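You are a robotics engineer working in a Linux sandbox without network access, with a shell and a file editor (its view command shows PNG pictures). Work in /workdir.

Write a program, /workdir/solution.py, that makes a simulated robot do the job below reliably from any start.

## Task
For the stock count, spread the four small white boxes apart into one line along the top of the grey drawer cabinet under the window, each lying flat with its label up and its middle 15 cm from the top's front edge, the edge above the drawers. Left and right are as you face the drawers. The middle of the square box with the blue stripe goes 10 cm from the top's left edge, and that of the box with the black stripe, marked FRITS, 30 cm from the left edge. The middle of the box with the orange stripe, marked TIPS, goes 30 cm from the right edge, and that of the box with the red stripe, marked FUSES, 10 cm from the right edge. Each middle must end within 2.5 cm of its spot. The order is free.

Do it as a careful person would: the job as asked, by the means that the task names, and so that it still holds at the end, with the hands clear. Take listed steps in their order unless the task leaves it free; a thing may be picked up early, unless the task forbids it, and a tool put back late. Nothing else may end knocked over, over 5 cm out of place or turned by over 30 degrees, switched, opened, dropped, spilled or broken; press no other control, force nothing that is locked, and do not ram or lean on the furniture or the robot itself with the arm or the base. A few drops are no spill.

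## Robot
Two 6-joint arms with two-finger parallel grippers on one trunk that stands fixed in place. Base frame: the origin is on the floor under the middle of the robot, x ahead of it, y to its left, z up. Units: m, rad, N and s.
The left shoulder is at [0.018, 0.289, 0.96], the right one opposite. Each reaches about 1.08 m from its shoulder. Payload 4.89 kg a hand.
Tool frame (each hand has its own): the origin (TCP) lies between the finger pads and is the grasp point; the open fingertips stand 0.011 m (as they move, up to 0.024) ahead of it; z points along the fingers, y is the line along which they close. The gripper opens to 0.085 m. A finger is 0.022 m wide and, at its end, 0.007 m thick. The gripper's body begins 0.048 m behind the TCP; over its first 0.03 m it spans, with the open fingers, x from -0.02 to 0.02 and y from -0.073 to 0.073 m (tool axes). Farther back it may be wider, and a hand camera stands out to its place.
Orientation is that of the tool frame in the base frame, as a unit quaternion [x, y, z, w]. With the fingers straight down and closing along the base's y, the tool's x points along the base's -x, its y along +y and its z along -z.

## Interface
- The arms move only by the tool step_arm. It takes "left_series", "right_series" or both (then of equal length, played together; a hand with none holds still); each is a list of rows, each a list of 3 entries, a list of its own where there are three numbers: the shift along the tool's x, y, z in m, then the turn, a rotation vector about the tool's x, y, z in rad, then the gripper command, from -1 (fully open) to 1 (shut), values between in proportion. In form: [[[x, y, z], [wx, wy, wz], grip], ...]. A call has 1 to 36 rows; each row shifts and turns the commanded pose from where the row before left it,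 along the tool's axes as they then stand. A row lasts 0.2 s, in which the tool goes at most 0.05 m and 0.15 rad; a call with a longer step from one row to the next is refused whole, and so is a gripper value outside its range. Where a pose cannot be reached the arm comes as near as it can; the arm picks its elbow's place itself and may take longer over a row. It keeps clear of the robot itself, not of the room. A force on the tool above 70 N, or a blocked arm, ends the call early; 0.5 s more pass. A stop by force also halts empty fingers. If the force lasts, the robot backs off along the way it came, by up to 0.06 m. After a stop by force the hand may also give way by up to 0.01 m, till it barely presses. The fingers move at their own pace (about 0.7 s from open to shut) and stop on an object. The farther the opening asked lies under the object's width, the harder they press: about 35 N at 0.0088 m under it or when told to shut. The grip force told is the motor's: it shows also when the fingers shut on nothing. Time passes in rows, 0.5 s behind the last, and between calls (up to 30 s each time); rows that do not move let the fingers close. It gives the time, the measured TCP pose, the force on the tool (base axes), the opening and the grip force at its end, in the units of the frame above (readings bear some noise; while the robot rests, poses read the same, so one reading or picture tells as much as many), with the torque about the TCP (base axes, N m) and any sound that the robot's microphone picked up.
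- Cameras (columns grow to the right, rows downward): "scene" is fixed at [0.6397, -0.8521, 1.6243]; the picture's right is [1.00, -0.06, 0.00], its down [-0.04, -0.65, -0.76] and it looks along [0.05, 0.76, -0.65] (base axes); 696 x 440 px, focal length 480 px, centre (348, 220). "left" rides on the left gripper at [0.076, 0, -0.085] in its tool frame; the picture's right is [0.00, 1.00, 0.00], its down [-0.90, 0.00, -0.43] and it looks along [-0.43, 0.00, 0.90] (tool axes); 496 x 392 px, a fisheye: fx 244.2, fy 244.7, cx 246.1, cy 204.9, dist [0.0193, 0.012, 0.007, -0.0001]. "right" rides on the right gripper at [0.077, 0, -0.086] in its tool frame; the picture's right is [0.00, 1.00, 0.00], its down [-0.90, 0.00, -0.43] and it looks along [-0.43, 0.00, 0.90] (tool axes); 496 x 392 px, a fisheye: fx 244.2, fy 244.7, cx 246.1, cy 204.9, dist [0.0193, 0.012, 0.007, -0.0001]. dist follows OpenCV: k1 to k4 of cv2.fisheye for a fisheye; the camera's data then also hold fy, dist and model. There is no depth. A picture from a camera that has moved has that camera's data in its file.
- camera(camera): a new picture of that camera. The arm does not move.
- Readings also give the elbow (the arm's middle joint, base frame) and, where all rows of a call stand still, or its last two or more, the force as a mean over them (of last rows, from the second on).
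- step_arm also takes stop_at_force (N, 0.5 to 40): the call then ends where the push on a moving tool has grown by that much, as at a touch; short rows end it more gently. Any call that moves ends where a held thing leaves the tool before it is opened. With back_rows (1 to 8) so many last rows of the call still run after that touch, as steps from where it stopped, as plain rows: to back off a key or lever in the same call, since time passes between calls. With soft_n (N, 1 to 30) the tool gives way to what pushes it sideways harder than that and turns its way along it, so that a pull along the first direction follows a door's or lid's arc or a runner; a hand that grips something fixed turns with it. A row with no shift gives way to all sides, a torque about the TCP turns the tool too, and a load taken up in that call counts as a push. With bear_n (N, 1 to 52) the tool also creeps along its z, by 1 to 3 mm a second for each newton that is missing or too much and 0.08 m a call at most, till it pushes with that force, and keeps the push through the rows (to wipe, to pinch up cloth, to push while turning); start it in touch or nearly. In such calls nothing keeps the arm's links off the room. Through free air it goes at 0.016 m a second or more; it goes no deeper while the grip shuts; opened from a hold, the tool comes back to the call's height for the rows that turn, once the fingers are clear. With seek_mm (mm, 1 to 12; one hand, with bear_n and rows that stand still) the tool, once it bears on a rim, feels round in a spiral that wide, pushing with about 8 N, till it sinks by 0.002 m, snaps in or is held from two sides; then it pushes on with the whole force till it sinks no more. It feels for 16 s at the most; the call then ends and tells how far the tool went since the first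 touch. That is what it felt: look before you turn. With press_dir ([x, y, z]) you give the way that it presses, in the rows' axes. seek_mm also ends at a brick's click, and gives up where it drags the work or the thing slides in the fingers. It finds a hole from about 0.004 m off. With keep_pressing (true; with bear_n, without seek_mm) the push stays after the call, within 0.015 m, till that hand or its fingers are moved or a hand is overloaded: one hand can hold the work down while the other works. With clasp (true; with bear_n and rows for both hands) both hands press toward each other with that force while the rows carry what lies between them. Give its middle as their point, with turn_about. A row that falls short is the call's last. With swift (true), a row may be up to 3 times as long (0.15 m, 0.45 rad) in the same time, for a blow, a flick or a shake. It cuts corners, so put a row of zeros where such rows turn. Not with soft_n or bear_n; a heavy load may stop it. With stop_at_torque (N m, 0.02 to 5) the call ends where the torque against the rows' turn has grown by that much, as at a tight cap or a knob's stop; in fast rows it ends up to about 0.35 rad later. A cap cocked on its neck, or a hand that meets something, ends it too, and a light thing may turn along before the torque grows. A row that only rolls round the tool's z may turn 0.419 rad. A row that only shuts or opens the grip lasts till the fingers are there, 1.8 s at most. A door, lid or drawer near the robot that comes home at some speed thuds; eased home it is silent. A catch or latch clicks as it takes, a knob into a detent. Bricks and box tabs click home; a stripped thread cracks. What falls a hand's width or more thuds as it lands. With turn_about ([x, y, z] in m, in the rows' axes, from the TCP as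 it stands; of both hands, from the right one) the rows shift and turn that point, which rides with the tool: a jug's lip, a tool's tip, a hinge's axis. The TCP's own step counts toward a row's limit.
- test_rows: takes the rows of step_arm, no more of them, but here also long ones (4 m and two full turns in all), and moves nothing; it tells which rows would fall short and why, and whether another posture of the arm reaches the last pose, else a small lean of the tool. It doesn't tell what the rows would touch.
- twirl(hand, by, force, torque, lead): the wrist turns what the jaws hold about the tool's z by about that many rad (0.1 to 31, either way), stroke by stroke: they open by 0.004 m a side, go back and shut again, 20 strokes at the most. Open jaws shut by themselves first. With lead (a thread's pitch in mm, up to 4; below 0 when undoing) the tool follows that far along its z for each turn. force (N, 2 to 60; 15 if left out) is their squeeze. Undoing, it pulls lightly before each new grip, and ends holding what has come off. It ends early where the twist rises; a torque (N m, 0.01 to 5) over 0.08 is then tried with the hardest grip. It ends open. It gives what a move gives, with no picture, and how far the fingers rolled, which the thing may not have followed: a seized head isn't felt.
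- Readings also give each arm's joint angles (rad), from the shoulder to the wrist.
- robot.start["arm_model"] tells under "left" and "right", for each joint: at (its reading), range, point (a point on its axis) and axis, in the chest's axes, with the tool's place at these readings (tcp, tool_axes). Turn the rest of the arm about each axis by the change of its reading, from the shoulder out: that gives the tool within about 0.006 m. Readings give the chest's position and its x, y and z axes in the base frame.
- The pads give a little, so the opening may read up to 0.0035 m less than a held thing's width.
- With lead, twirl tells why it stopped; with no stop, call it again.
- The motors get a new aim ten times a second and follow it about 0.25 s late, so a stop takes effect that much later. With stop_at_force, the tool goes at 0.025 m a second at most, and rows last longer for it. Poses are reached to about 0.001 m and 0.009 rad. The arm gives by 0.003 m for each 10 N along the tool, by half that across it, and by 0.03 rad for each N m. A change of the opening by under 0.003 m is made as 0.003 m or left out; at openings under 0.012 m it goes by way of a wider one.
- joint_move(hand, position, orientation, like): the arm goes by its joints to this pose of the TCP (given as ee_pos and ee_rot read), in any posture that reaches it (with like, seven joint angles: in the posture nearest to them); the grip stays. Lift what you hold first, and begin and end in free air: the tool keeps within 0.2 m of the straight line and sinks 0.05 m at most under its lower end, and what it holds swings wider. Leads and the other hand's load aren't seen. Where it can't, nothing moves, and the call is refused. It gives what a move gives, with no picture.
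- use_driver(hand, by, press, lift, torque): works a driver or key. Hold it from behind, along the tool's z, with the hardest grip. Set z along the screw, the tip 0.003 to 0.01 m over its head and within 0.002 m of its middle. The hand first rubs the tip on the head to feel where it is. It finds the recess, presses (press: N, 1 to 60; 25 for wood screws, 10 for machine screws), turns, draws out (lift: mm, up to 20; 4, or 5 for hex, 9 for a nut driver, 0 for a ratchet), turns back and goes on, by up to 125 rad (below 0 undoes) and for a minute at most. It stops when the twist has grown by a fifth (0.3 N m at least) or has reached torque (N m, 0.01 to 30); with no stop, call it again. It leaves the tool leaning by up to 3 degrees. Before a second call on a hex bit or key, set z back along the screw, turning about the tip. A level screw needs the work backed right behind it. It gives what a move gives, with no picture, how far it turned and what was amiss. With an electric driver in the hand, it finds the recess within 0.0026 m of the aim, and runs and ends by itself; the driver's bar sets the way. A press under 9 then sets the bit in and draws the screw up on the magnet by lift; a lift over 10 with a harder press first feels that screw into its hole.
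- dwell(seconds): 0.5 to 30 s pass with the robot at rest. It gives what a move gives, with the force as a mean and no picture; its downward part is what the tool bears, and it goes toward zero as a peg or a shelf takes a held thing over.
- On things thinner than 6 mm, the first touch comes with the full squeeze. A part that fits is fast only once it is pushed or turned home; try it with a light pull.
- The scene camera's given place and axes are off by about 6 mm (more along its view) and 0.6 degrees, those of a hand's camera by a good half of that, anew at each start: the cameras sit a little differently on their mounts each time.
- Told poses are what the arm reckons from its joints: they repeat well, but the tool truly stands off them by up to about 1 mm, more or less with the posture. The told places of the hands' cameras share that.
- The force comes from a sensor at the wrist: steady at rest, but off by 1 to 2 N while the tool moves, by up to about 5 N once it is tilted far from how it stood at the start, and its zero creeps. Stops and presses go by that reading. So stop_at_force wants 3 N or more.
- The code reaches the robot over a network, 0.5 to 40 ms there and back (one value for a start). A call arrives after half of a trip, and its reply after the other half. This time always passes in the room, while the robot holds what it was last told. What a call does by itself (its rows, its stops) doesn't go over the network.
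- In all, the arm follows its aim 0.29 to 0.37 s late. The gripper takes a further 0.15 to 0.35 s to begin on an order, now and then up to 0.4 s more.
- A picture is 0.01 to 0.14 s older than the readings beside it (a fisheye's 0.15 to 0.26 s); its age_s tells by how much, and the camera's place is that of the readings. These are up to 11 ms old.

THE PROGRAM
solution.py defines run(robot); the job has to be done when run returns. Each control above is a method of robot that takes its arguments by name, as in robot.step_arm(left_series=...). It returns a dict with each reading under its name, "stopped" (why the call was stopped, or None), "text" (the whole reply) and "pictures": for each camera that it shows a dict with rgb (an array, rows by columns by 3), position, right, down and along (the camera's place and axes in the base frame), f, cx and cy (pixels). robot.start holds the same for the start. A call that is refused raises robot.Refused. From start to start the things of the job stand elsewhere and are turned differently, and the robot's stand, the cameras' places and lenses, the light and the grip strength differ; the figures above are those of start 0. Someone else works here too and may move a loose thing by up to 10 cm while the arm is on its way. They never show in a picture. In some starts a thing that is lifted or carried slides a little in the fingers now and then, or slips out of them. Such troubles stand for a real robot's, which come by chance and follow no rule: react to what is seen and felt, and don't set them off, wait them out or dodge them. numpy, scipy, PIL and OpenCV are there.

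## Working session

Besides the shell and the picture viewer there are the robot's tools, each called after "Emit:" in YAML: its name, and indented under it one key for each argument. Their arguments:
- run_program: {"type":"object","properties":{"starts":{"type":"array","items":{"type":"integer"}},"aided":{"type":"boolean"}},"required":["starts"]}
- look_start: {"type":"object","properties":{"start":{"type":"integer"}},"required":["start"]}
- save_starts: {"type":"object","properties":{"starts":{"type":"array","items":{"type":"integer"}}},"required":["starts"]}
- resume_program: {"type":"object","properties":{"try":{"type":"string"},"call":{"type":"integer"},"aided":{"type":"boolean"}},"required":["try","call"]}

Start 0 reads:
time: 0.0
left_ee_pos: [0.4479, 0.1548, 1.2287]
left_ee_rot: [0.0, 1.0, 0.0, 0.0]
left_wrist_force: [0.0, 0.0, 0.0]
left_moment: [0.0, 0.0, 0.0]
left_grip_width: 0.0851
left_gripper_force: 0.1
left_joint angles: [0.311, -0.075, 0.0, 1.421, 1.346, 1.571, 0.311]
left_elbow: [0.028, 0.4231, 1.3838]
right_ee_pos: [0.4697, -0.3059, 1.2114]
right_ee_rot: [0.0, 1.0, 0.0, 0.0]
right_wrist_force: [0.0, 0.0, 0.0]
right_moment: [0.0, 0.0, 0.0]
right_grip_width: 0.0851
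right_gripper_force: 0.0
right_joint angles: [-0.049, -0.192, 0.0, 1.567, 1.375, 1.571, -0.049]
right_elbow: [-0.0201, -0.4089, 1.3769]
chest position: [0.0002, 0.0, 0.96]
chest axes: [[1.0, 0.0, 0.0], [0.0, 1.0, 0.0], [0.0, 0.0, 1.0]]
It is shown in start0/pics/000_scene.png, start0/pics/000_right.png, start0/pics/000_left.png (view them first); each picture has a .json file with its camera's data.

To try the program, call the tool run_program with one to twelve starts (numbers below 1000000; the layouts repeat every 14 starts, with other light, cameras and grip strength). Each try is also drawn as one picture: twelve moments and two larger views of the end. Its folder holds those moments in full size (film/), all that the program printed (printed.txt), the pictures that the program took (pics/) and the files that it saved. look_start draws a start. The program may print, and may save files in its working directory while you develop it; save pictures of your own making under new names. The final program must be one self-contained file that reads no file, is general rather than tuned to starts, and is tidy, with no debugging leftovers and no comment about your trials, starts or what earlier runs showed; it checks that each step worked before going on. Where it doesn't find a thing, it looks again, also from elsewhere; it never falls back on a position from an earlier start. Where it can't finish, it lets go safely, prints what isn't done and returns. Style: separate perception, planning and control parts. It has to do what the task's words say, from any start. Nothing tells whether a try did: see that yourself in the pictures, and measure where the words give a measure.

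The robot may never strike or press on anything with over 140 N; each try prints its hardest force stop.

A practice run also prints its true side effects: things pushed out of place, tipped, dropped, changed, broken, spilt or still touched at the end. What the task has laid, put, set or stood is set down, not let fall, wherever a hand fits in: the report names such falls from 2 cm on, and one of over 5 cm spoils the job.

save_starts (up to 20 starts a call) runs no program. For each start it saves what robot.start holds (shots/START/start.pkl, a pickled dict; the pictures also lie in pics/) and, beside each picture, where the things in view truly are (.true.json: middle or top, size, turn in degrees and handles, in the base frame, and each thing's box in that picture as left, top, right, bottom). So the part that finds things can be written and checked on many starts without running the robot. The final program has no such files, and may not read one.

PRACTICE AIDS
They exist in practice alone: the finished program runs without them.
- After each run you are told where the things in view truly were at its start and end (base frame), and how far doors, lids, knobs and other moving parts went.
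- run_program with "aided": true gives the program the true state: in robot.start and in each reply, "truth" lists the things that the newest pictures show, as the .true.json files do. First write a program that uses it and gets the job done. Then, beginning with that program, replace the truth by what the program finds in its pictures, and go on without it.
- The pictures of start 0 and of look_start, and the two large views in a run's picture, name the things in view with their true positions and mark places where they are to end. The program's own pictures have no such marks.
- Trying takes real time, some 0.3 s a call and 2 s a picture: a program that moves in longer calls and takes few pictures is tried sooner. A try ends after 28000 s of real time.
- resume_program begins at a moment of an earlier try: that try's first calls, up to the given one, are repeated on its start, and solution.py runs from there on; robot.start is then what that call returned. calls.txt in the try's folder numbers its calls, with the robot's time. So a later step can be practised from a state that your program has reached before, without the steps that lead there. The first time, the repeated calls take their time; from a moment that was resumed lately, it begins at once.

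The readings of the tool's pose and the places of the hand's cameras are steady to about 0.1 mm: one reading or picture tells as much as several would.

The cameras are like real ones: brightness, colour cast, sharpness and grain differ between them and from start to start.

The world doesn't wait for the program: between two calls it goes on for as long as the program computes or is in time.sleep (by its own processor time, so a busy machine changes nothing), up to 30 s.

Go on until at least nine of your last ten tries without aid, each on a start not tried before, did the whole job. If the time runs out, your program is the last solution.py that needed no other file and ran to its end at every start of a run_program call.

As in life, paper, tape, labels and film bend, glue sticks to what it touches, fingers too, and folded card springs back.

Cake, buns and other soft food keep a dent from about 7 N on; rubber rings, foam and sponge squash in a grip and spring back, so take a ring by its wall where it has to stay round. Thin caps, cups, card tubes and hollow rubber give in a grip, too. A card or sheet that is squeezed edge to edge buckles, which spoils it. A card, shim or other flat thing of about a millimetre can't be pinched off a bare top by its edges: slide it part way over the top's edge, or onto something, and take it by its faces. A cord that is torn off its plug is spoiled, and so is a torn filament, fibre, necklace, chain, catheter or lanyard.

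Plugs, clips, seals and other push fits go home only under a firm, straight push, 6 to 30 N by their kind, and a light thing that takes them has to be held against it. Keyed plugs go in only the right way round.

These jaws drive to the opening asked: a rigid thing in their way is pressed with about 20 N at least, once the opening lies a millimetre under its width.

```bash
cd /workdir; ls -laR . | head -50; cat start0/pics/*.json; nproc; python3 --version
```

```text
.:
total 16
drwxr-xr-x  4 agent agent 4096 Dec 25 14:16 .
drwxr-xr-x 22 root  root  4096 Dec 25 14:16 ..
drwxr-xr-x  2 agent agent 4096 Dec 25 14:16 pics
drwxr-xr-x  3 agent agent 4096 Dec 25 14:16 start0

./pics:
total 8
drwxr-xr-x 2 agent agent 4096 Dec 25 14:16 .
drwxr-xr-x 4 agent agent 4096 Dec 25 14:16 ..

./start0:
total 12
drwxr-xr-x 3 agent agent 4096 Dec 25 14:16 .
drwxr-xr-x 4 agent agent 4096 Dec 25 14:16 ..
drwxr-xr-x 2 agent agent 4096 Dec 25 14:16 pics

./start0/pics:
total 920
drwxr-xr-x 2 agent agent   4096 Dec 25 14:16 .
drwxr-xr-x 3 agent agent   4096 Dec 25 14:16 ..
-rw-r--r-- 1 agent agent    268 Jan  1  1970 000_left.json
-rw-r--r-- 1 agent agent 251151 Jan  1  1970 000_left.png
-rw-r--r-- 1 agent agent    270 Jan  1  1970 000_right.json
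-rw-r--r-- 1 agent agent 251826 Jan  1  1970 000_right.png
-rw-r--r-- 1 agent agent    198 Jan  1  1970 000_scene.json
-rw-r--r-- 1 agent agent 409601 Jan  1  1970 000_scene.png
{"position": [0.371, 0.1551, 1.3143], "right": [0.0004, 1.0, -0.0005], "down": [0.903, -0.0001, 0.4297], "along": [0.4297, -0.0007, -0.903], "f": 244.2, "cx": 246.1, "cy": 204.9, "fy": 244.7, "dist": [0.0193, 0.012, 0.007, -0.0001], "model": "fisheye", "age_s": 0.218}{"position": [0.3919, -0.3061, 1.297], "right": [0.0006, 1.0, -0.0007], "down": [0.9028, -0.0003, 0.4301], "along": [0.4301, -0.0009, -0.9028], "f": 244.2, "cx": 246.1, "cy": 204.9, "fy": 244.7, "dist": [0.0193, 0.012, 0.007, -0.0001], "model": "fisheye", "age_s": 0.21}{"position": [0.6397, -0.8521, 1.6243], "right": [0.9982, -0.0601, 0.0], "down": [-0.0392, -0.6522, -0.757], "along": [0.0455, 0.7557, -0.6534], "f": 479.9, "cx": 348.0, "cy": 220.0, "age_s": 0.059}2
Python 3.13.15
```

View /workdir/start0/pics/000_scene.png

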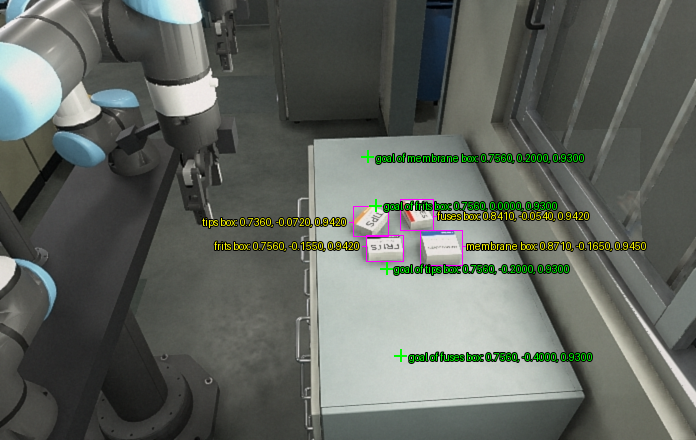

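View /workdir/start0/pics/000_right.png

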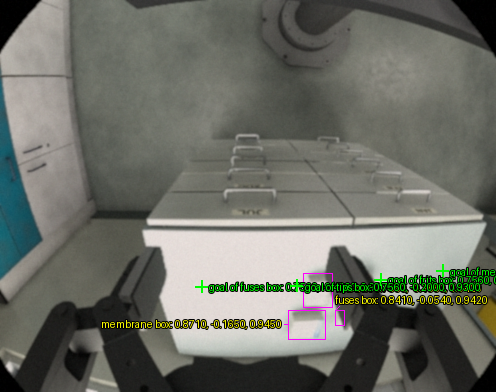

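View /workdir/start0/pics/000_left.png

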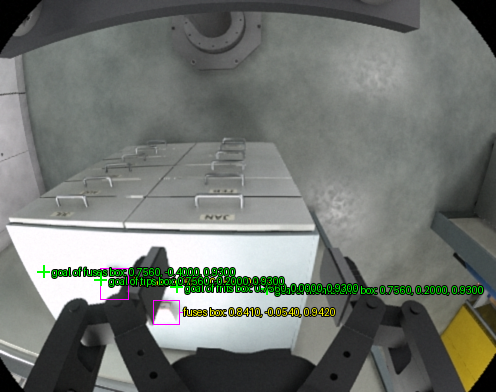

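Emit:
save_starts:
  starts: [0,1,2,3,4,5,6,7,8,9,10,11,12,13,14,15,16,17,18,19]

```text
shots/0: start.pkl, pics/000_scene.true.json, pics/000_right.true.json, pics/000_left.true.json
shots/1: start.pkl, pics/000_scene.true.json, pics/000_right.true.json, pics/000_left.true.json
shots/2: start.pkl, pics/000_scene.true.json, pics/000_right.true.json, pics/000_left.true.json
shots/3: start.pkl, pics/000_scene.true.json, pics/000_right.true.json, pics/000_left.true.json
shots/4: start.pkl, pics/000_scene.true.json, pics/000_right.true.json, pics/000_left.true.json
shots/5: start.pkl, pics/000_scene.true.json, pics/000_right.true.json, pics/000_left.true.json
shots/6: start.pkl, pics/000_scene.true.json, pics/000_right.true.json, pics/000_left.true.json
shots/7: start.pkl, pics/000_scene.true.json, pics/000_right.true.json, pics/000_left.true.json
shots/8: start.pkl, pics/000_scene.true.json, pics/000_right.true.json, pics/000_left.true.json
shots/9: start.pkl, pics/000_scene.true.json, pics/000_right.true.json, pics/000_left.true.json
shots/10: start.pkl, pics/000_scene.true.json, pics/000_right.true.json, pics/000_left.true.json
shots/11: start.pkl, pics/000_scene.true.json, pics/000_right.true.json, pics/000_left.true.json
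shots/12: start.pkl, pics/000_scene.true.json, pics/000_right.true.json, pics/000_left.true.json
shots/13: start.pkl, pics/000_scene.true.json, pics/000_right.true.json, pics/000_left.true.json
shots/14: start.pkl, pics/000_scene.true.json, pics/000_right.true.json, pics/000_left.true.json
shots/15: start.pkl, pics/000_scene.true.json, pics/000_right.true.json, pics/000_left.true.json
shots/16: start.pkl, pics/000_scene.true.json, pics/000_right.true.json, pics/000_left.true.json
shots/17: start.pkl, pics/000_scene.true.json, pics/000_right.true.json, pics/000_left.true.json
shots/18: start.pkl, pics/000_scene.true.json, pics/000_right.true.json, pics/000_left.true.json
shots/19: start.pkl, pics/000_scene.true.json, pics/000_right.true.json, pics/000_left.true.json
```

```bash
cd /workdir; ls shots/0 shots/0/pics; cat shots/0/pics/*.true.json; python3 -c "
import pickle
d=pickle.load(open('shots/0/start.pkl','rb'))
for k,v in d.items():
    if k!='pictures': print(k,repr(v))
for k,v in d['pictures'].items(): print(k,{a:(b if a!='rgb' else b.shape) for a,b in v.items()})
"; pip list 2>/dev/null
```

```text
shots/0:
pics
start.pkl

shots/0/pics:
000_left.json
000_left.png
000_left.true.json
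000_right.json
000_right.png
000_right.true.json
000_scene.json
000_scene.png
000_scene.true.json
{"time_s": 0.0, "things": [{"name": "membrane box", "centre": [0.871, -0.165, 0.945], "size": [0.07, 0.07, 0.03], "yaw": -180.0, "tilt": 0, "foot_top_z": [0.93, 0.96]}, {"name": "archive cabinet top", "top": [0.816, -0.1, 0.93], "size": [0.74, 0.34], "yaw": -90.0}, {"name": "fuses box", "centre": [0.841, -0.054, 0.942], "size": [0.07, 0.05, 0.025], "yaw": -80.0, "tilt": 0, "foot_top_z": [0.93, 0.955], "box": [153, 300, 179, 324]}, {"name": "frits box", "centre": [0.756, -0.155, 0.942], "size": [0.07, 0.05, 0.025], "yaw": -180.0, "tilt": 0, "foot_top_z": [0.93, 0.955], "box": [100, 268, 128, 299]}, {"name": "tips box", "centre": [0.736, -0.072, 0.942], "size": [0.07, 0.05, 0.025], "yaw": -126.0, "tilt": 0, "foot_top_z": [0.93, 0.955]}]}{"time_s": 0.0, "things": [{"name": "membrane box", "centre": [0.871, -0.165, 0.945], "size": [0.07, 0.07, 0.03], "yaw": -180.0, "tilt": 0, "foot_top_z": [0.93, 0.96], "box": [288, 310, 325, 339]}, {"name": "archive cabinet top", "top": [0.816, -0.1, 0.93], "size": [0.74, 0.34], "yaw": -90.0}, {"name": "fuses box", "centre": [0.841, -0.054, 0.942], "size": [0.07, 0.05, 0.025], "yaw": -80.0, "tilt": 0, "foot_top_z": [0.93, 0.955], "box": [335, 310, 344, 325]}, {"name": "frits box", "centre": [0.756, -0.155, 0.942], "size": [0.07, 0.05, 0.025], "yaw": -180.0, "tilt": 0, "foot_top_z": [0.93, 0.955], "box": [303, 273, 332, 307]}, {"name": "tips box", "centre": [0.736, -0.072, 0.942], "size": [0.07, 0.05, 0.025], "yaw": -126.0, "tilt": 0, "foot_top_z": [0.93, 0.955]}]}{"time_s": 0.0, "things": [{"name": "membrane box", "centre": [0.871, -0.165, 0.945], "size": [0.07, 0.07, 0.03], "yaw": -180.0, "tilt": 0, "foot_top_z": [0.93, 0.96], "box": [420, 230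, 462, 265]}, {"name": "archive cabinet top", "top": [0.816, -0.1, 0.93], "size": [0.74, 0.34], "yaw": -90.0}, {"name": "fuses box", "centre": [0.841, -0.054, 0.942], "size": [0.07, 0.05, 0.025], "yaw": -80.0, "tilt": 0, "foot_top_z": [0.93, 0.955], "box": [400, 199, 433, 230]}, {"name": "frits box", "centre": [0.756, -0.155, 0.942], "size": [0.07, 0.05, 0.025], "yaw": -180.0, "tilt": 0, "foot_top_z": [0.93, 0.955], "box": [366, 235, 403, 261]}, {"name": "tips box", "centre": [0.736, -0.072, 0.942], "size": [0.07, 0.05, 0.025], "yaw": -126.0, "tilt": 0, "foot_top_z": [0.93, 0.955], "box": [353, 206, 388, 236]}]}stopped None
text 'time: 0.0\nleft_ee_pos: [0.4479, 0.1548, 1.2287]\nleft_ee_rot: [0.0, 1.0, 0.0, 0.0]\nleft_wrist_force: [0.0, 0.0, 0.0]\nleft_moment: [0.0, 0.0, 0.0]\nleft_grip_width: 0.0851\nleft_gripper_force: 0.1\nleft_joint angles: [0.311, -0.075, 0.0, 1.421, 1.346, 1.571, 0.311]\nleft_elbow: [0.028, 0.4231, 1.3838]\nright_ee_pos: [0.4697, -0.3059, 1.2114]\nright_ee_rot: [0.0, 1.0, 0.0, 0.0]\nright_wrist_force: [0.0, 0.0, 0.0]\nright_moment: [0.0, 0.0, 0.0]\nright_grip_width: 0.0851\nright_gripper_force: 0.0\nright_joint angles: [-0.049, -0.192, 0.0, 1.567, 1.375, 1.571, -0.049]\nright_elbow: [-0.0201, -0.4089, 1.3769]\nchest position: [0.0002, 0.0, 0.96]\nchest axes: [[1.0, 0.0, 0.0], [0.0, 1.0, 0.0], [0.0, 0.0, 1.0]]'
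time 0.0
left_ee_pos [0.4479, 0.1548, 1.2287]
left_ee_rot [0.0, 1.0, 0.0, 0.0]
left_wrist_force [0.0, 0.0, 0.0]
left_moment [0.0, 0.0, 0.0]
left_grip_width 0.0851
left_gripper_force 0.1
left_joint angles [0.311, -0.075, 0.0, 1.421, 1.346, 1.571, 0.311]
left_elbow [0.028, 0.4231, 1.3838]
right_ee_pos [0.4697, -0.3059, 1.2114]
right_ee_rot [0.0, 1.0, 0.0, 0.0]
right_wrist_force [0.0, 0.0, 0.0]
right_moment [0.0, 0.0, 0.0]
right_grip_width 0.0851
right_gripper_force 0.0
right_joint angles [-0.049, -0.192, 0.0, 1.567, 1.375, 1.571, -0.049]
right_elbow [-0.0201, -0.4089, 1.3769]
chest position [0.0002, 0.0, 0.96]
chest axes [[1.0, 0.0, 0.0], [0.0, 1.0, 0.0], [0.0, 0.0, 1.0]]
arm_model {'left': {'at': [0.31049, -0.07453, 0.0, 1.42157, 1.34635, 1.5708, 0.31049], 'range': [[-2.96706, 2.96706], [-1.65806, 1.95477], [0.0, 0.0], [0.03491, 2.86234], [-1.15192, 4.76475], [-2.96706, 2.96706], [-3.05433, 3.05433]], 'point': [[0.06, 0.42, 0.0], [0.0178, 0.2886, 0.0], [0.0178, 0.2886, 0.0], [0.0277, 0.423, 0.4238], [0.3917, 0.3062, 0.5108], [0.3529, 0.1853, 0.5108], [0.448, 0.1547, 0.4108]], 'axis': [[0.0, 0.0, -1.0], [0.3056, 0.9522, 0.0], [0.0, 0.0, 0.0], [0.3056, 0.9522, 0.0], [-0.3056, -0.9522, 0.0], [0.9522, -0.3056, -0.0006], [0.0006, -0.0002, 1.0]], 'slides': [False, False, False, False, False, False, False], 'tcp': [0.4479, 0.1548, 0.2687], 'tool_axes': [[-1.0, 0.0001, 0.0006], [0.0001, 1.0, 0.0002], [-0.0006, 0.0002, -1.0]]}, 'right': {'at': [-0.04922, -0.19164, 0.0, 1.56678, 1.37497, 1.5708, -0.04887], 'range': [[-2.96706, 2.96706], [-1.65806, 1.95477], [0.0, 0.0], [0.03491, 2.86234], [-1.15192, 4.76475], [-2.96706, 2.96706], [-3.05433, 3.05433]], 'point': [[0.06, -0.42, 0.0], [0.0668, -0.2822, 0.0], [0.0668, -0.2822, 0.0], [-0.0205, -0.409, 0.4172], [0.3636, -0.428, 0.4934], [0.3699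, -0.3011, 0.4934], [0.4697, -0.306, 0.3934]], 'axis': [[0.0, 0.0, 1.0], [0.0493, 0.9988, 0.0], [0.0, 0.0, 0.0], [0.0493, 0.9988, 0.0], [-0.0493, -0.9988, 0.0], [-0.9988, 0.0493, 0.0003], [-0.0003, 0.0, -1.0]], 'slides': [False, False, False, False, False, False, False], 'tcp': [0.4697, -0.306, 0.2513], 'tool_axes': [[-1.0, 0.0004, 0.0003], [0.0004, 1.0, 0.0], [-0.0003, 0.0, -1.0]]}}
scene {'position': array([ 0.6397, -0.8521,  1.6243]), 'right': array([ 0.9982, -0.0601,  0.    ]), 'down': array([-0.0392, -0.6522, -0.757 ]), 'along': array([ 0.0455,  0.7557, -0.6534]), 'f': 479.9, 'cx': 348.0, 'cy': 220.0, 'age_s': 0.059, 'rgb': (440, 696, 3)}
right {'position': array([ 0.3919, -0.3061,  1.297 ]), 'right': array([ 6.e-04,  1.e+00, -7.e-04]), 'down': array([ 9.028e-01, -3.000e-04,  4.301e-01]), 'along': array([ 4.301e-01, -9.000e-04, -9.028e-01]), 'f': 244.2, 'cx': 246.1, 'cy': 204.9, 'fy': 244.7, 'dist': array([ 0.0193,  0.012 ,  0.007 , -0.0001]), 'model': 'fisheye', 'age_s': 0.21, 'rgb': (392, 496, 3)}
left {'position': array([0.371 , 0.1551, 1.3143]), 'right': array([ 4.e-04,  1.e+00, -5.e-04]), 'down': array([ 9.030e-01, -1.000e-04,  4.297e-01]), 'along': array([ 4.297e-01, -7.000e-04, -9.030e-01]), 'f': 244.2, 'cx': 246.1, 'cy': 204.9, 'fy': 244.7, 'dist': array([ 0.0193,  0.012 ,  0.007 , -0.0001]), 'model': 'fisheye', 'age_s': 0.218, 'rgb': (392, 496, 3)}
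```

```bash
cd /workdir; mkdir -p dev; cat > dev/mont.py <<'E'
import pickle,sys,numpy as np,cv2
def mont(ims,cols):
    h=max(i.shape[0] for i in ims);w=max(i.shape[1] for i in ims)
    rows=(len(ims)+cols-1)//cols
    M=np.zeros((rows*h,cols*w,3),np.uint8)
    for k,i in enumerate(ims):
        M[(k//cols)*h:(k//cols)*h+i.shape[0],(k%cols)*w:(k%cols)*w+i.shape[1]]=i
    return M
if __name__=='__main__':
  for g in range(3):
    ims=[]
    for s in range(g*6,g*6+6):
        d=pickle.load(open(f'shots/{s}/start.pkl','rb'))
        im=d['pictures']['scene']['rgb'][:,:,::-1].copy()
        cv2.putText(im,str(s),(10,30),0,1,(0,255,0),2)
        ims.append(im)
    cv2.imwrite(f'dev/m{g}.png',mont(ims,2))
E
python3 dev/mont.py
```

```text
(no output)
```

View /workdir/dev/m0.png

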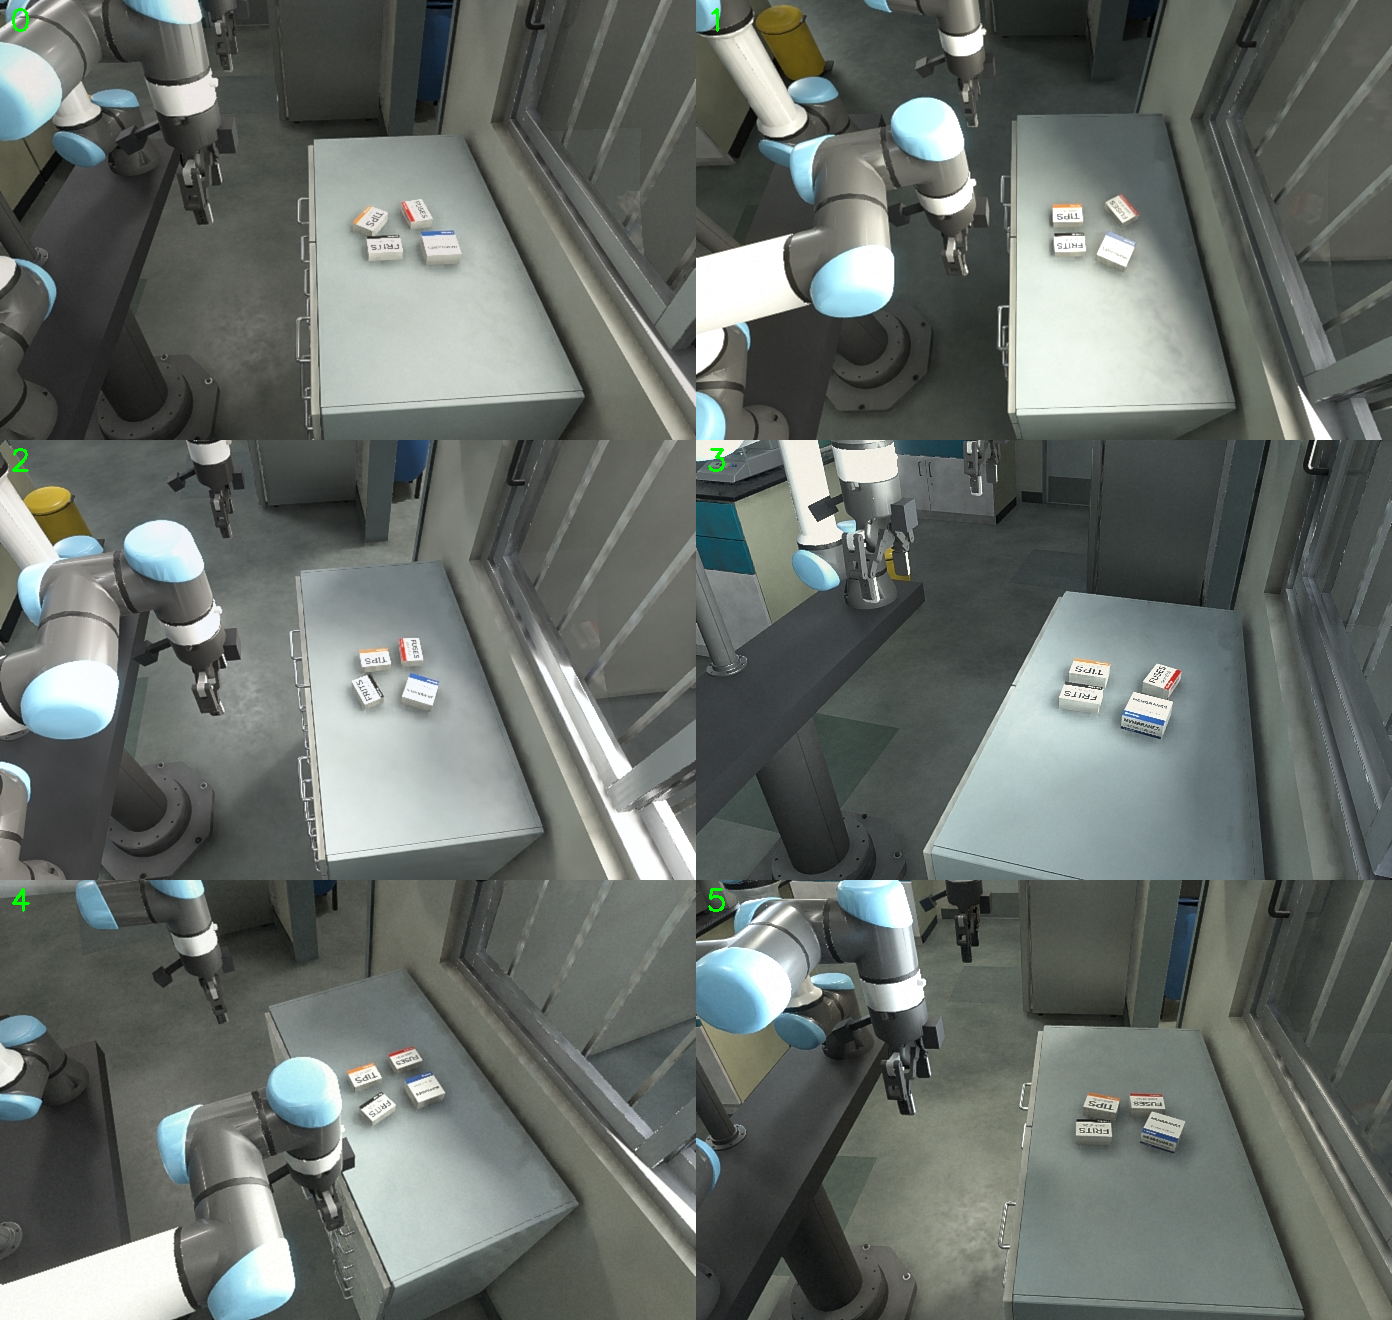

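View /workdir/dev/m1.png

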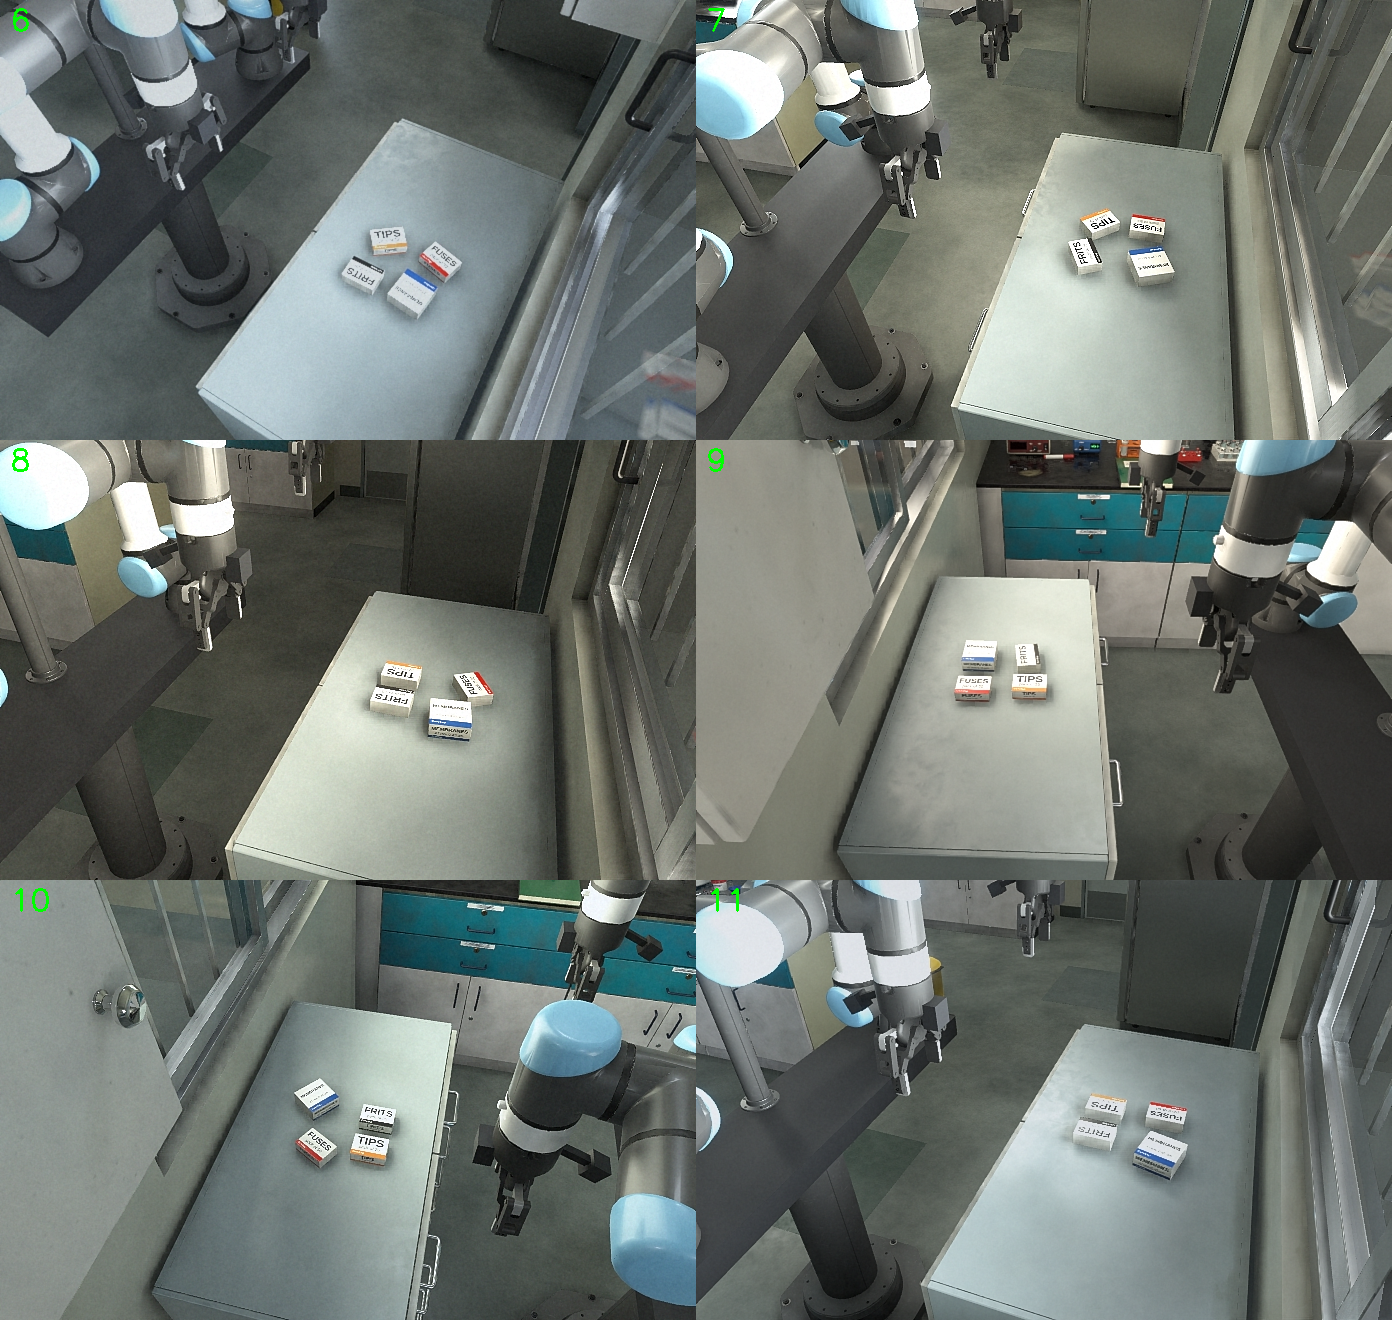

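View /workdir/dev/m2.png

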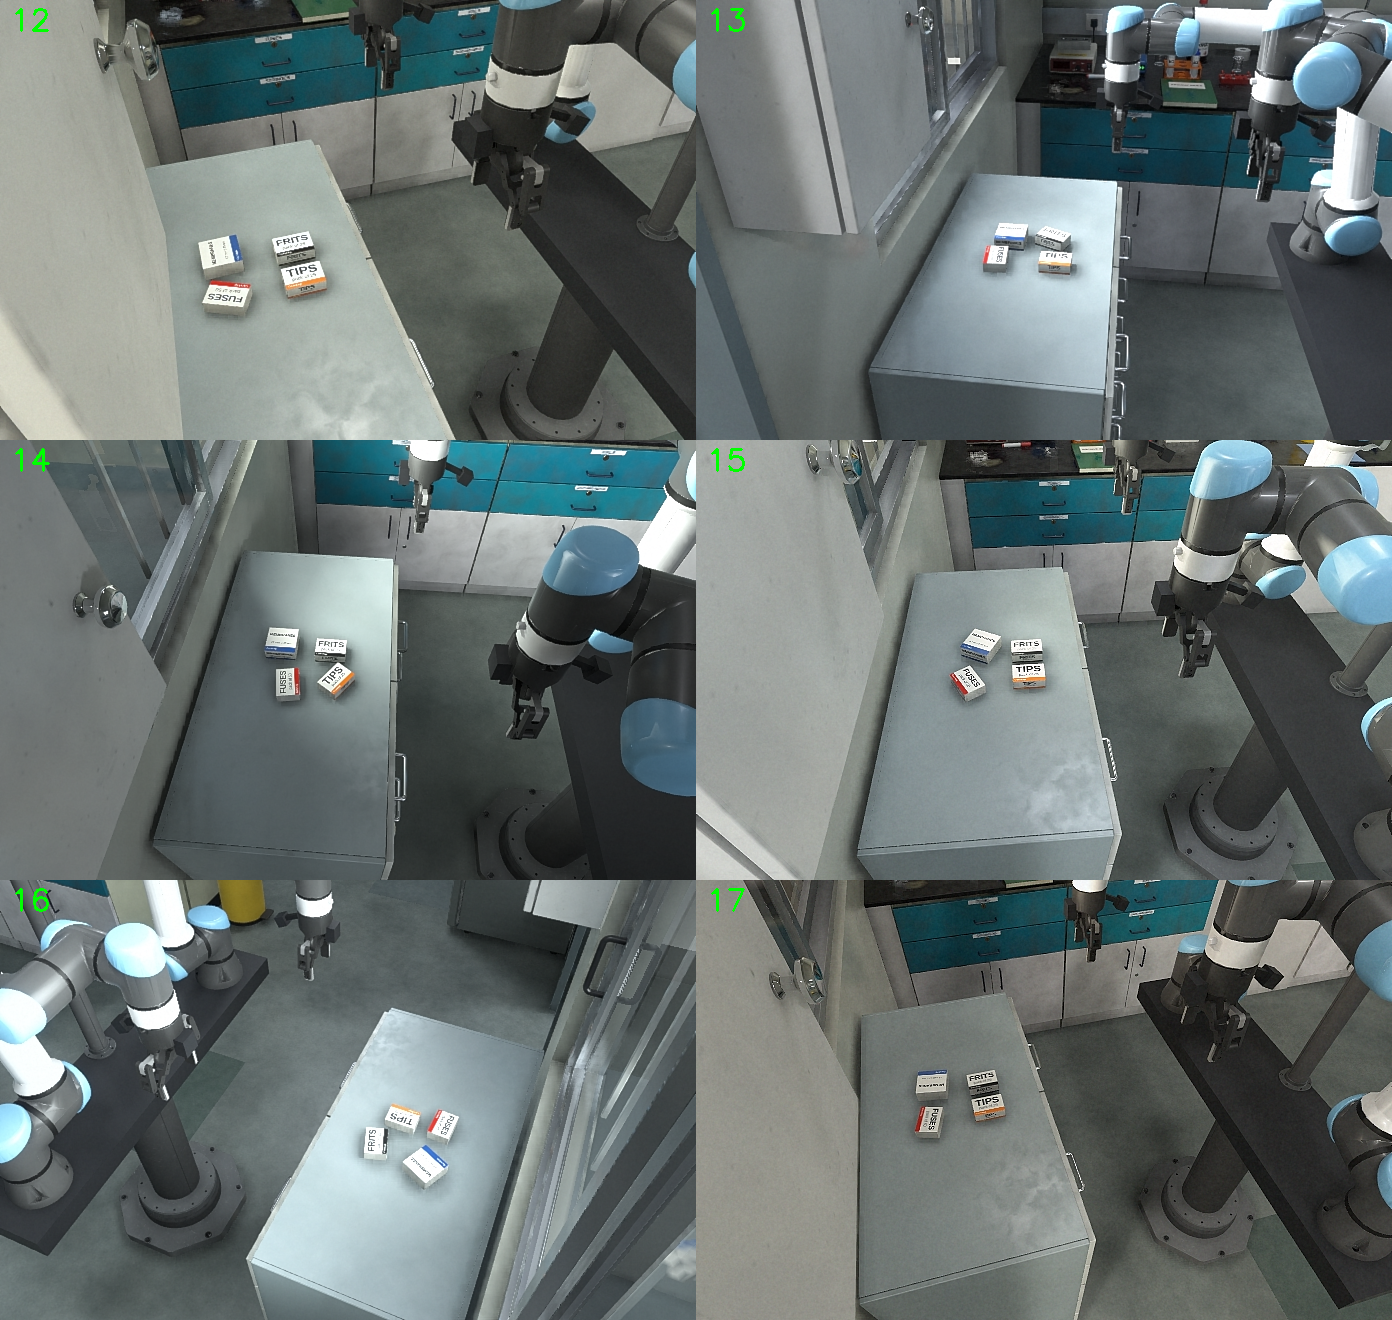

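```bash
cd /workdir; python3 -c "
import pickle,json,numpy as np
for s in range(20):
    d=pickle.load(open(f'shots/{s}/start.pkl','rb'))
    t=json.load(open(f'shots/{s}/pics/000_scene.true.json'))['things']
    c=d['pictures']['scene']
    print(s,d['left_ee_pos'],d['right_ee_pos'],d['left_ee_rot'],d['right_ee_rot'],d['chest position'],c['position'],c['along'],c['f'],d['pictures']['left']['f'])
    for x in t: print('    ',x['name'],x.get('centre',x.get('top')),x['size'],x['yaw'],x.get('tilt'))
"
```

```text
0 [0.4479, 0.1548, 1.2287] [0.4697, -0.3059, 1.2114] [0.0, 1.0, 0.0, 0.0] [0.0, 1.0, 0.0, 0.0] [0.0002, 0.0, 0.96] [ 0.6397 -0.8521  1.6243] [ 0.0455  0.7557 -0.6534] 479.9 244.2
     membrane box [0.871, -0.165, 0.945] [0.07, 0.07, 0.03] -180.0 0
     archive cabinet top [0.816, -0.1, 0.93] [0.74, 0.34] -90.0 None
     fuses box [0.841, -0.054, 0.942] [0.07, 0.05, 0.025] -80.0 0
     frits box [0.756, -0.155, 0.942] [0.07, 0.05, 0.025] -180.0 0
     tips box [0.736, -0.072, 0.942] [0.07, 0.05, 0.025] -126.0 0
1 [0.5343, 0.1699, 1.1735] [0.5345, -0.1693, 1.171] [0.0, 1.0, 0.0, 0.0] [0.001, 1.0, 0.0, 0.0] [-0.0001, -0.0, 0.9598] [ 0.6546 -0.5456  1.8213] [ 0.0212  0.5459 -0.8376] 437.9 244.2
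     membrane box [0.843, -0.062, 0.945] [0.07, 0.07, 0.03] 152.0 0
     archive cabinet top [0.816, 0.0, 0.93] [0.74, 0.34] -90.0 None
     fuses box [0.87, 0.051, 0.942] [0.07, 0.05, 0.025] 120.0 0
     frits box [0.738, -0.04, 0.942] [0.07, 0.05, 0.025] 180.0 0
     tips box [0.738, 0.04, 0.942] [0.07, 0.05, 0.025] 180.0 0Traceback (most recent call last):
  File "<string>", line 8, in <module>
    for x in t: print('    ',x['name'],x.get('centre',x.get('top')),x['size'],x['yaw'],x.get('tilt'))
                                                                    ~^^^^^^^^
KeyError: 'size'
```

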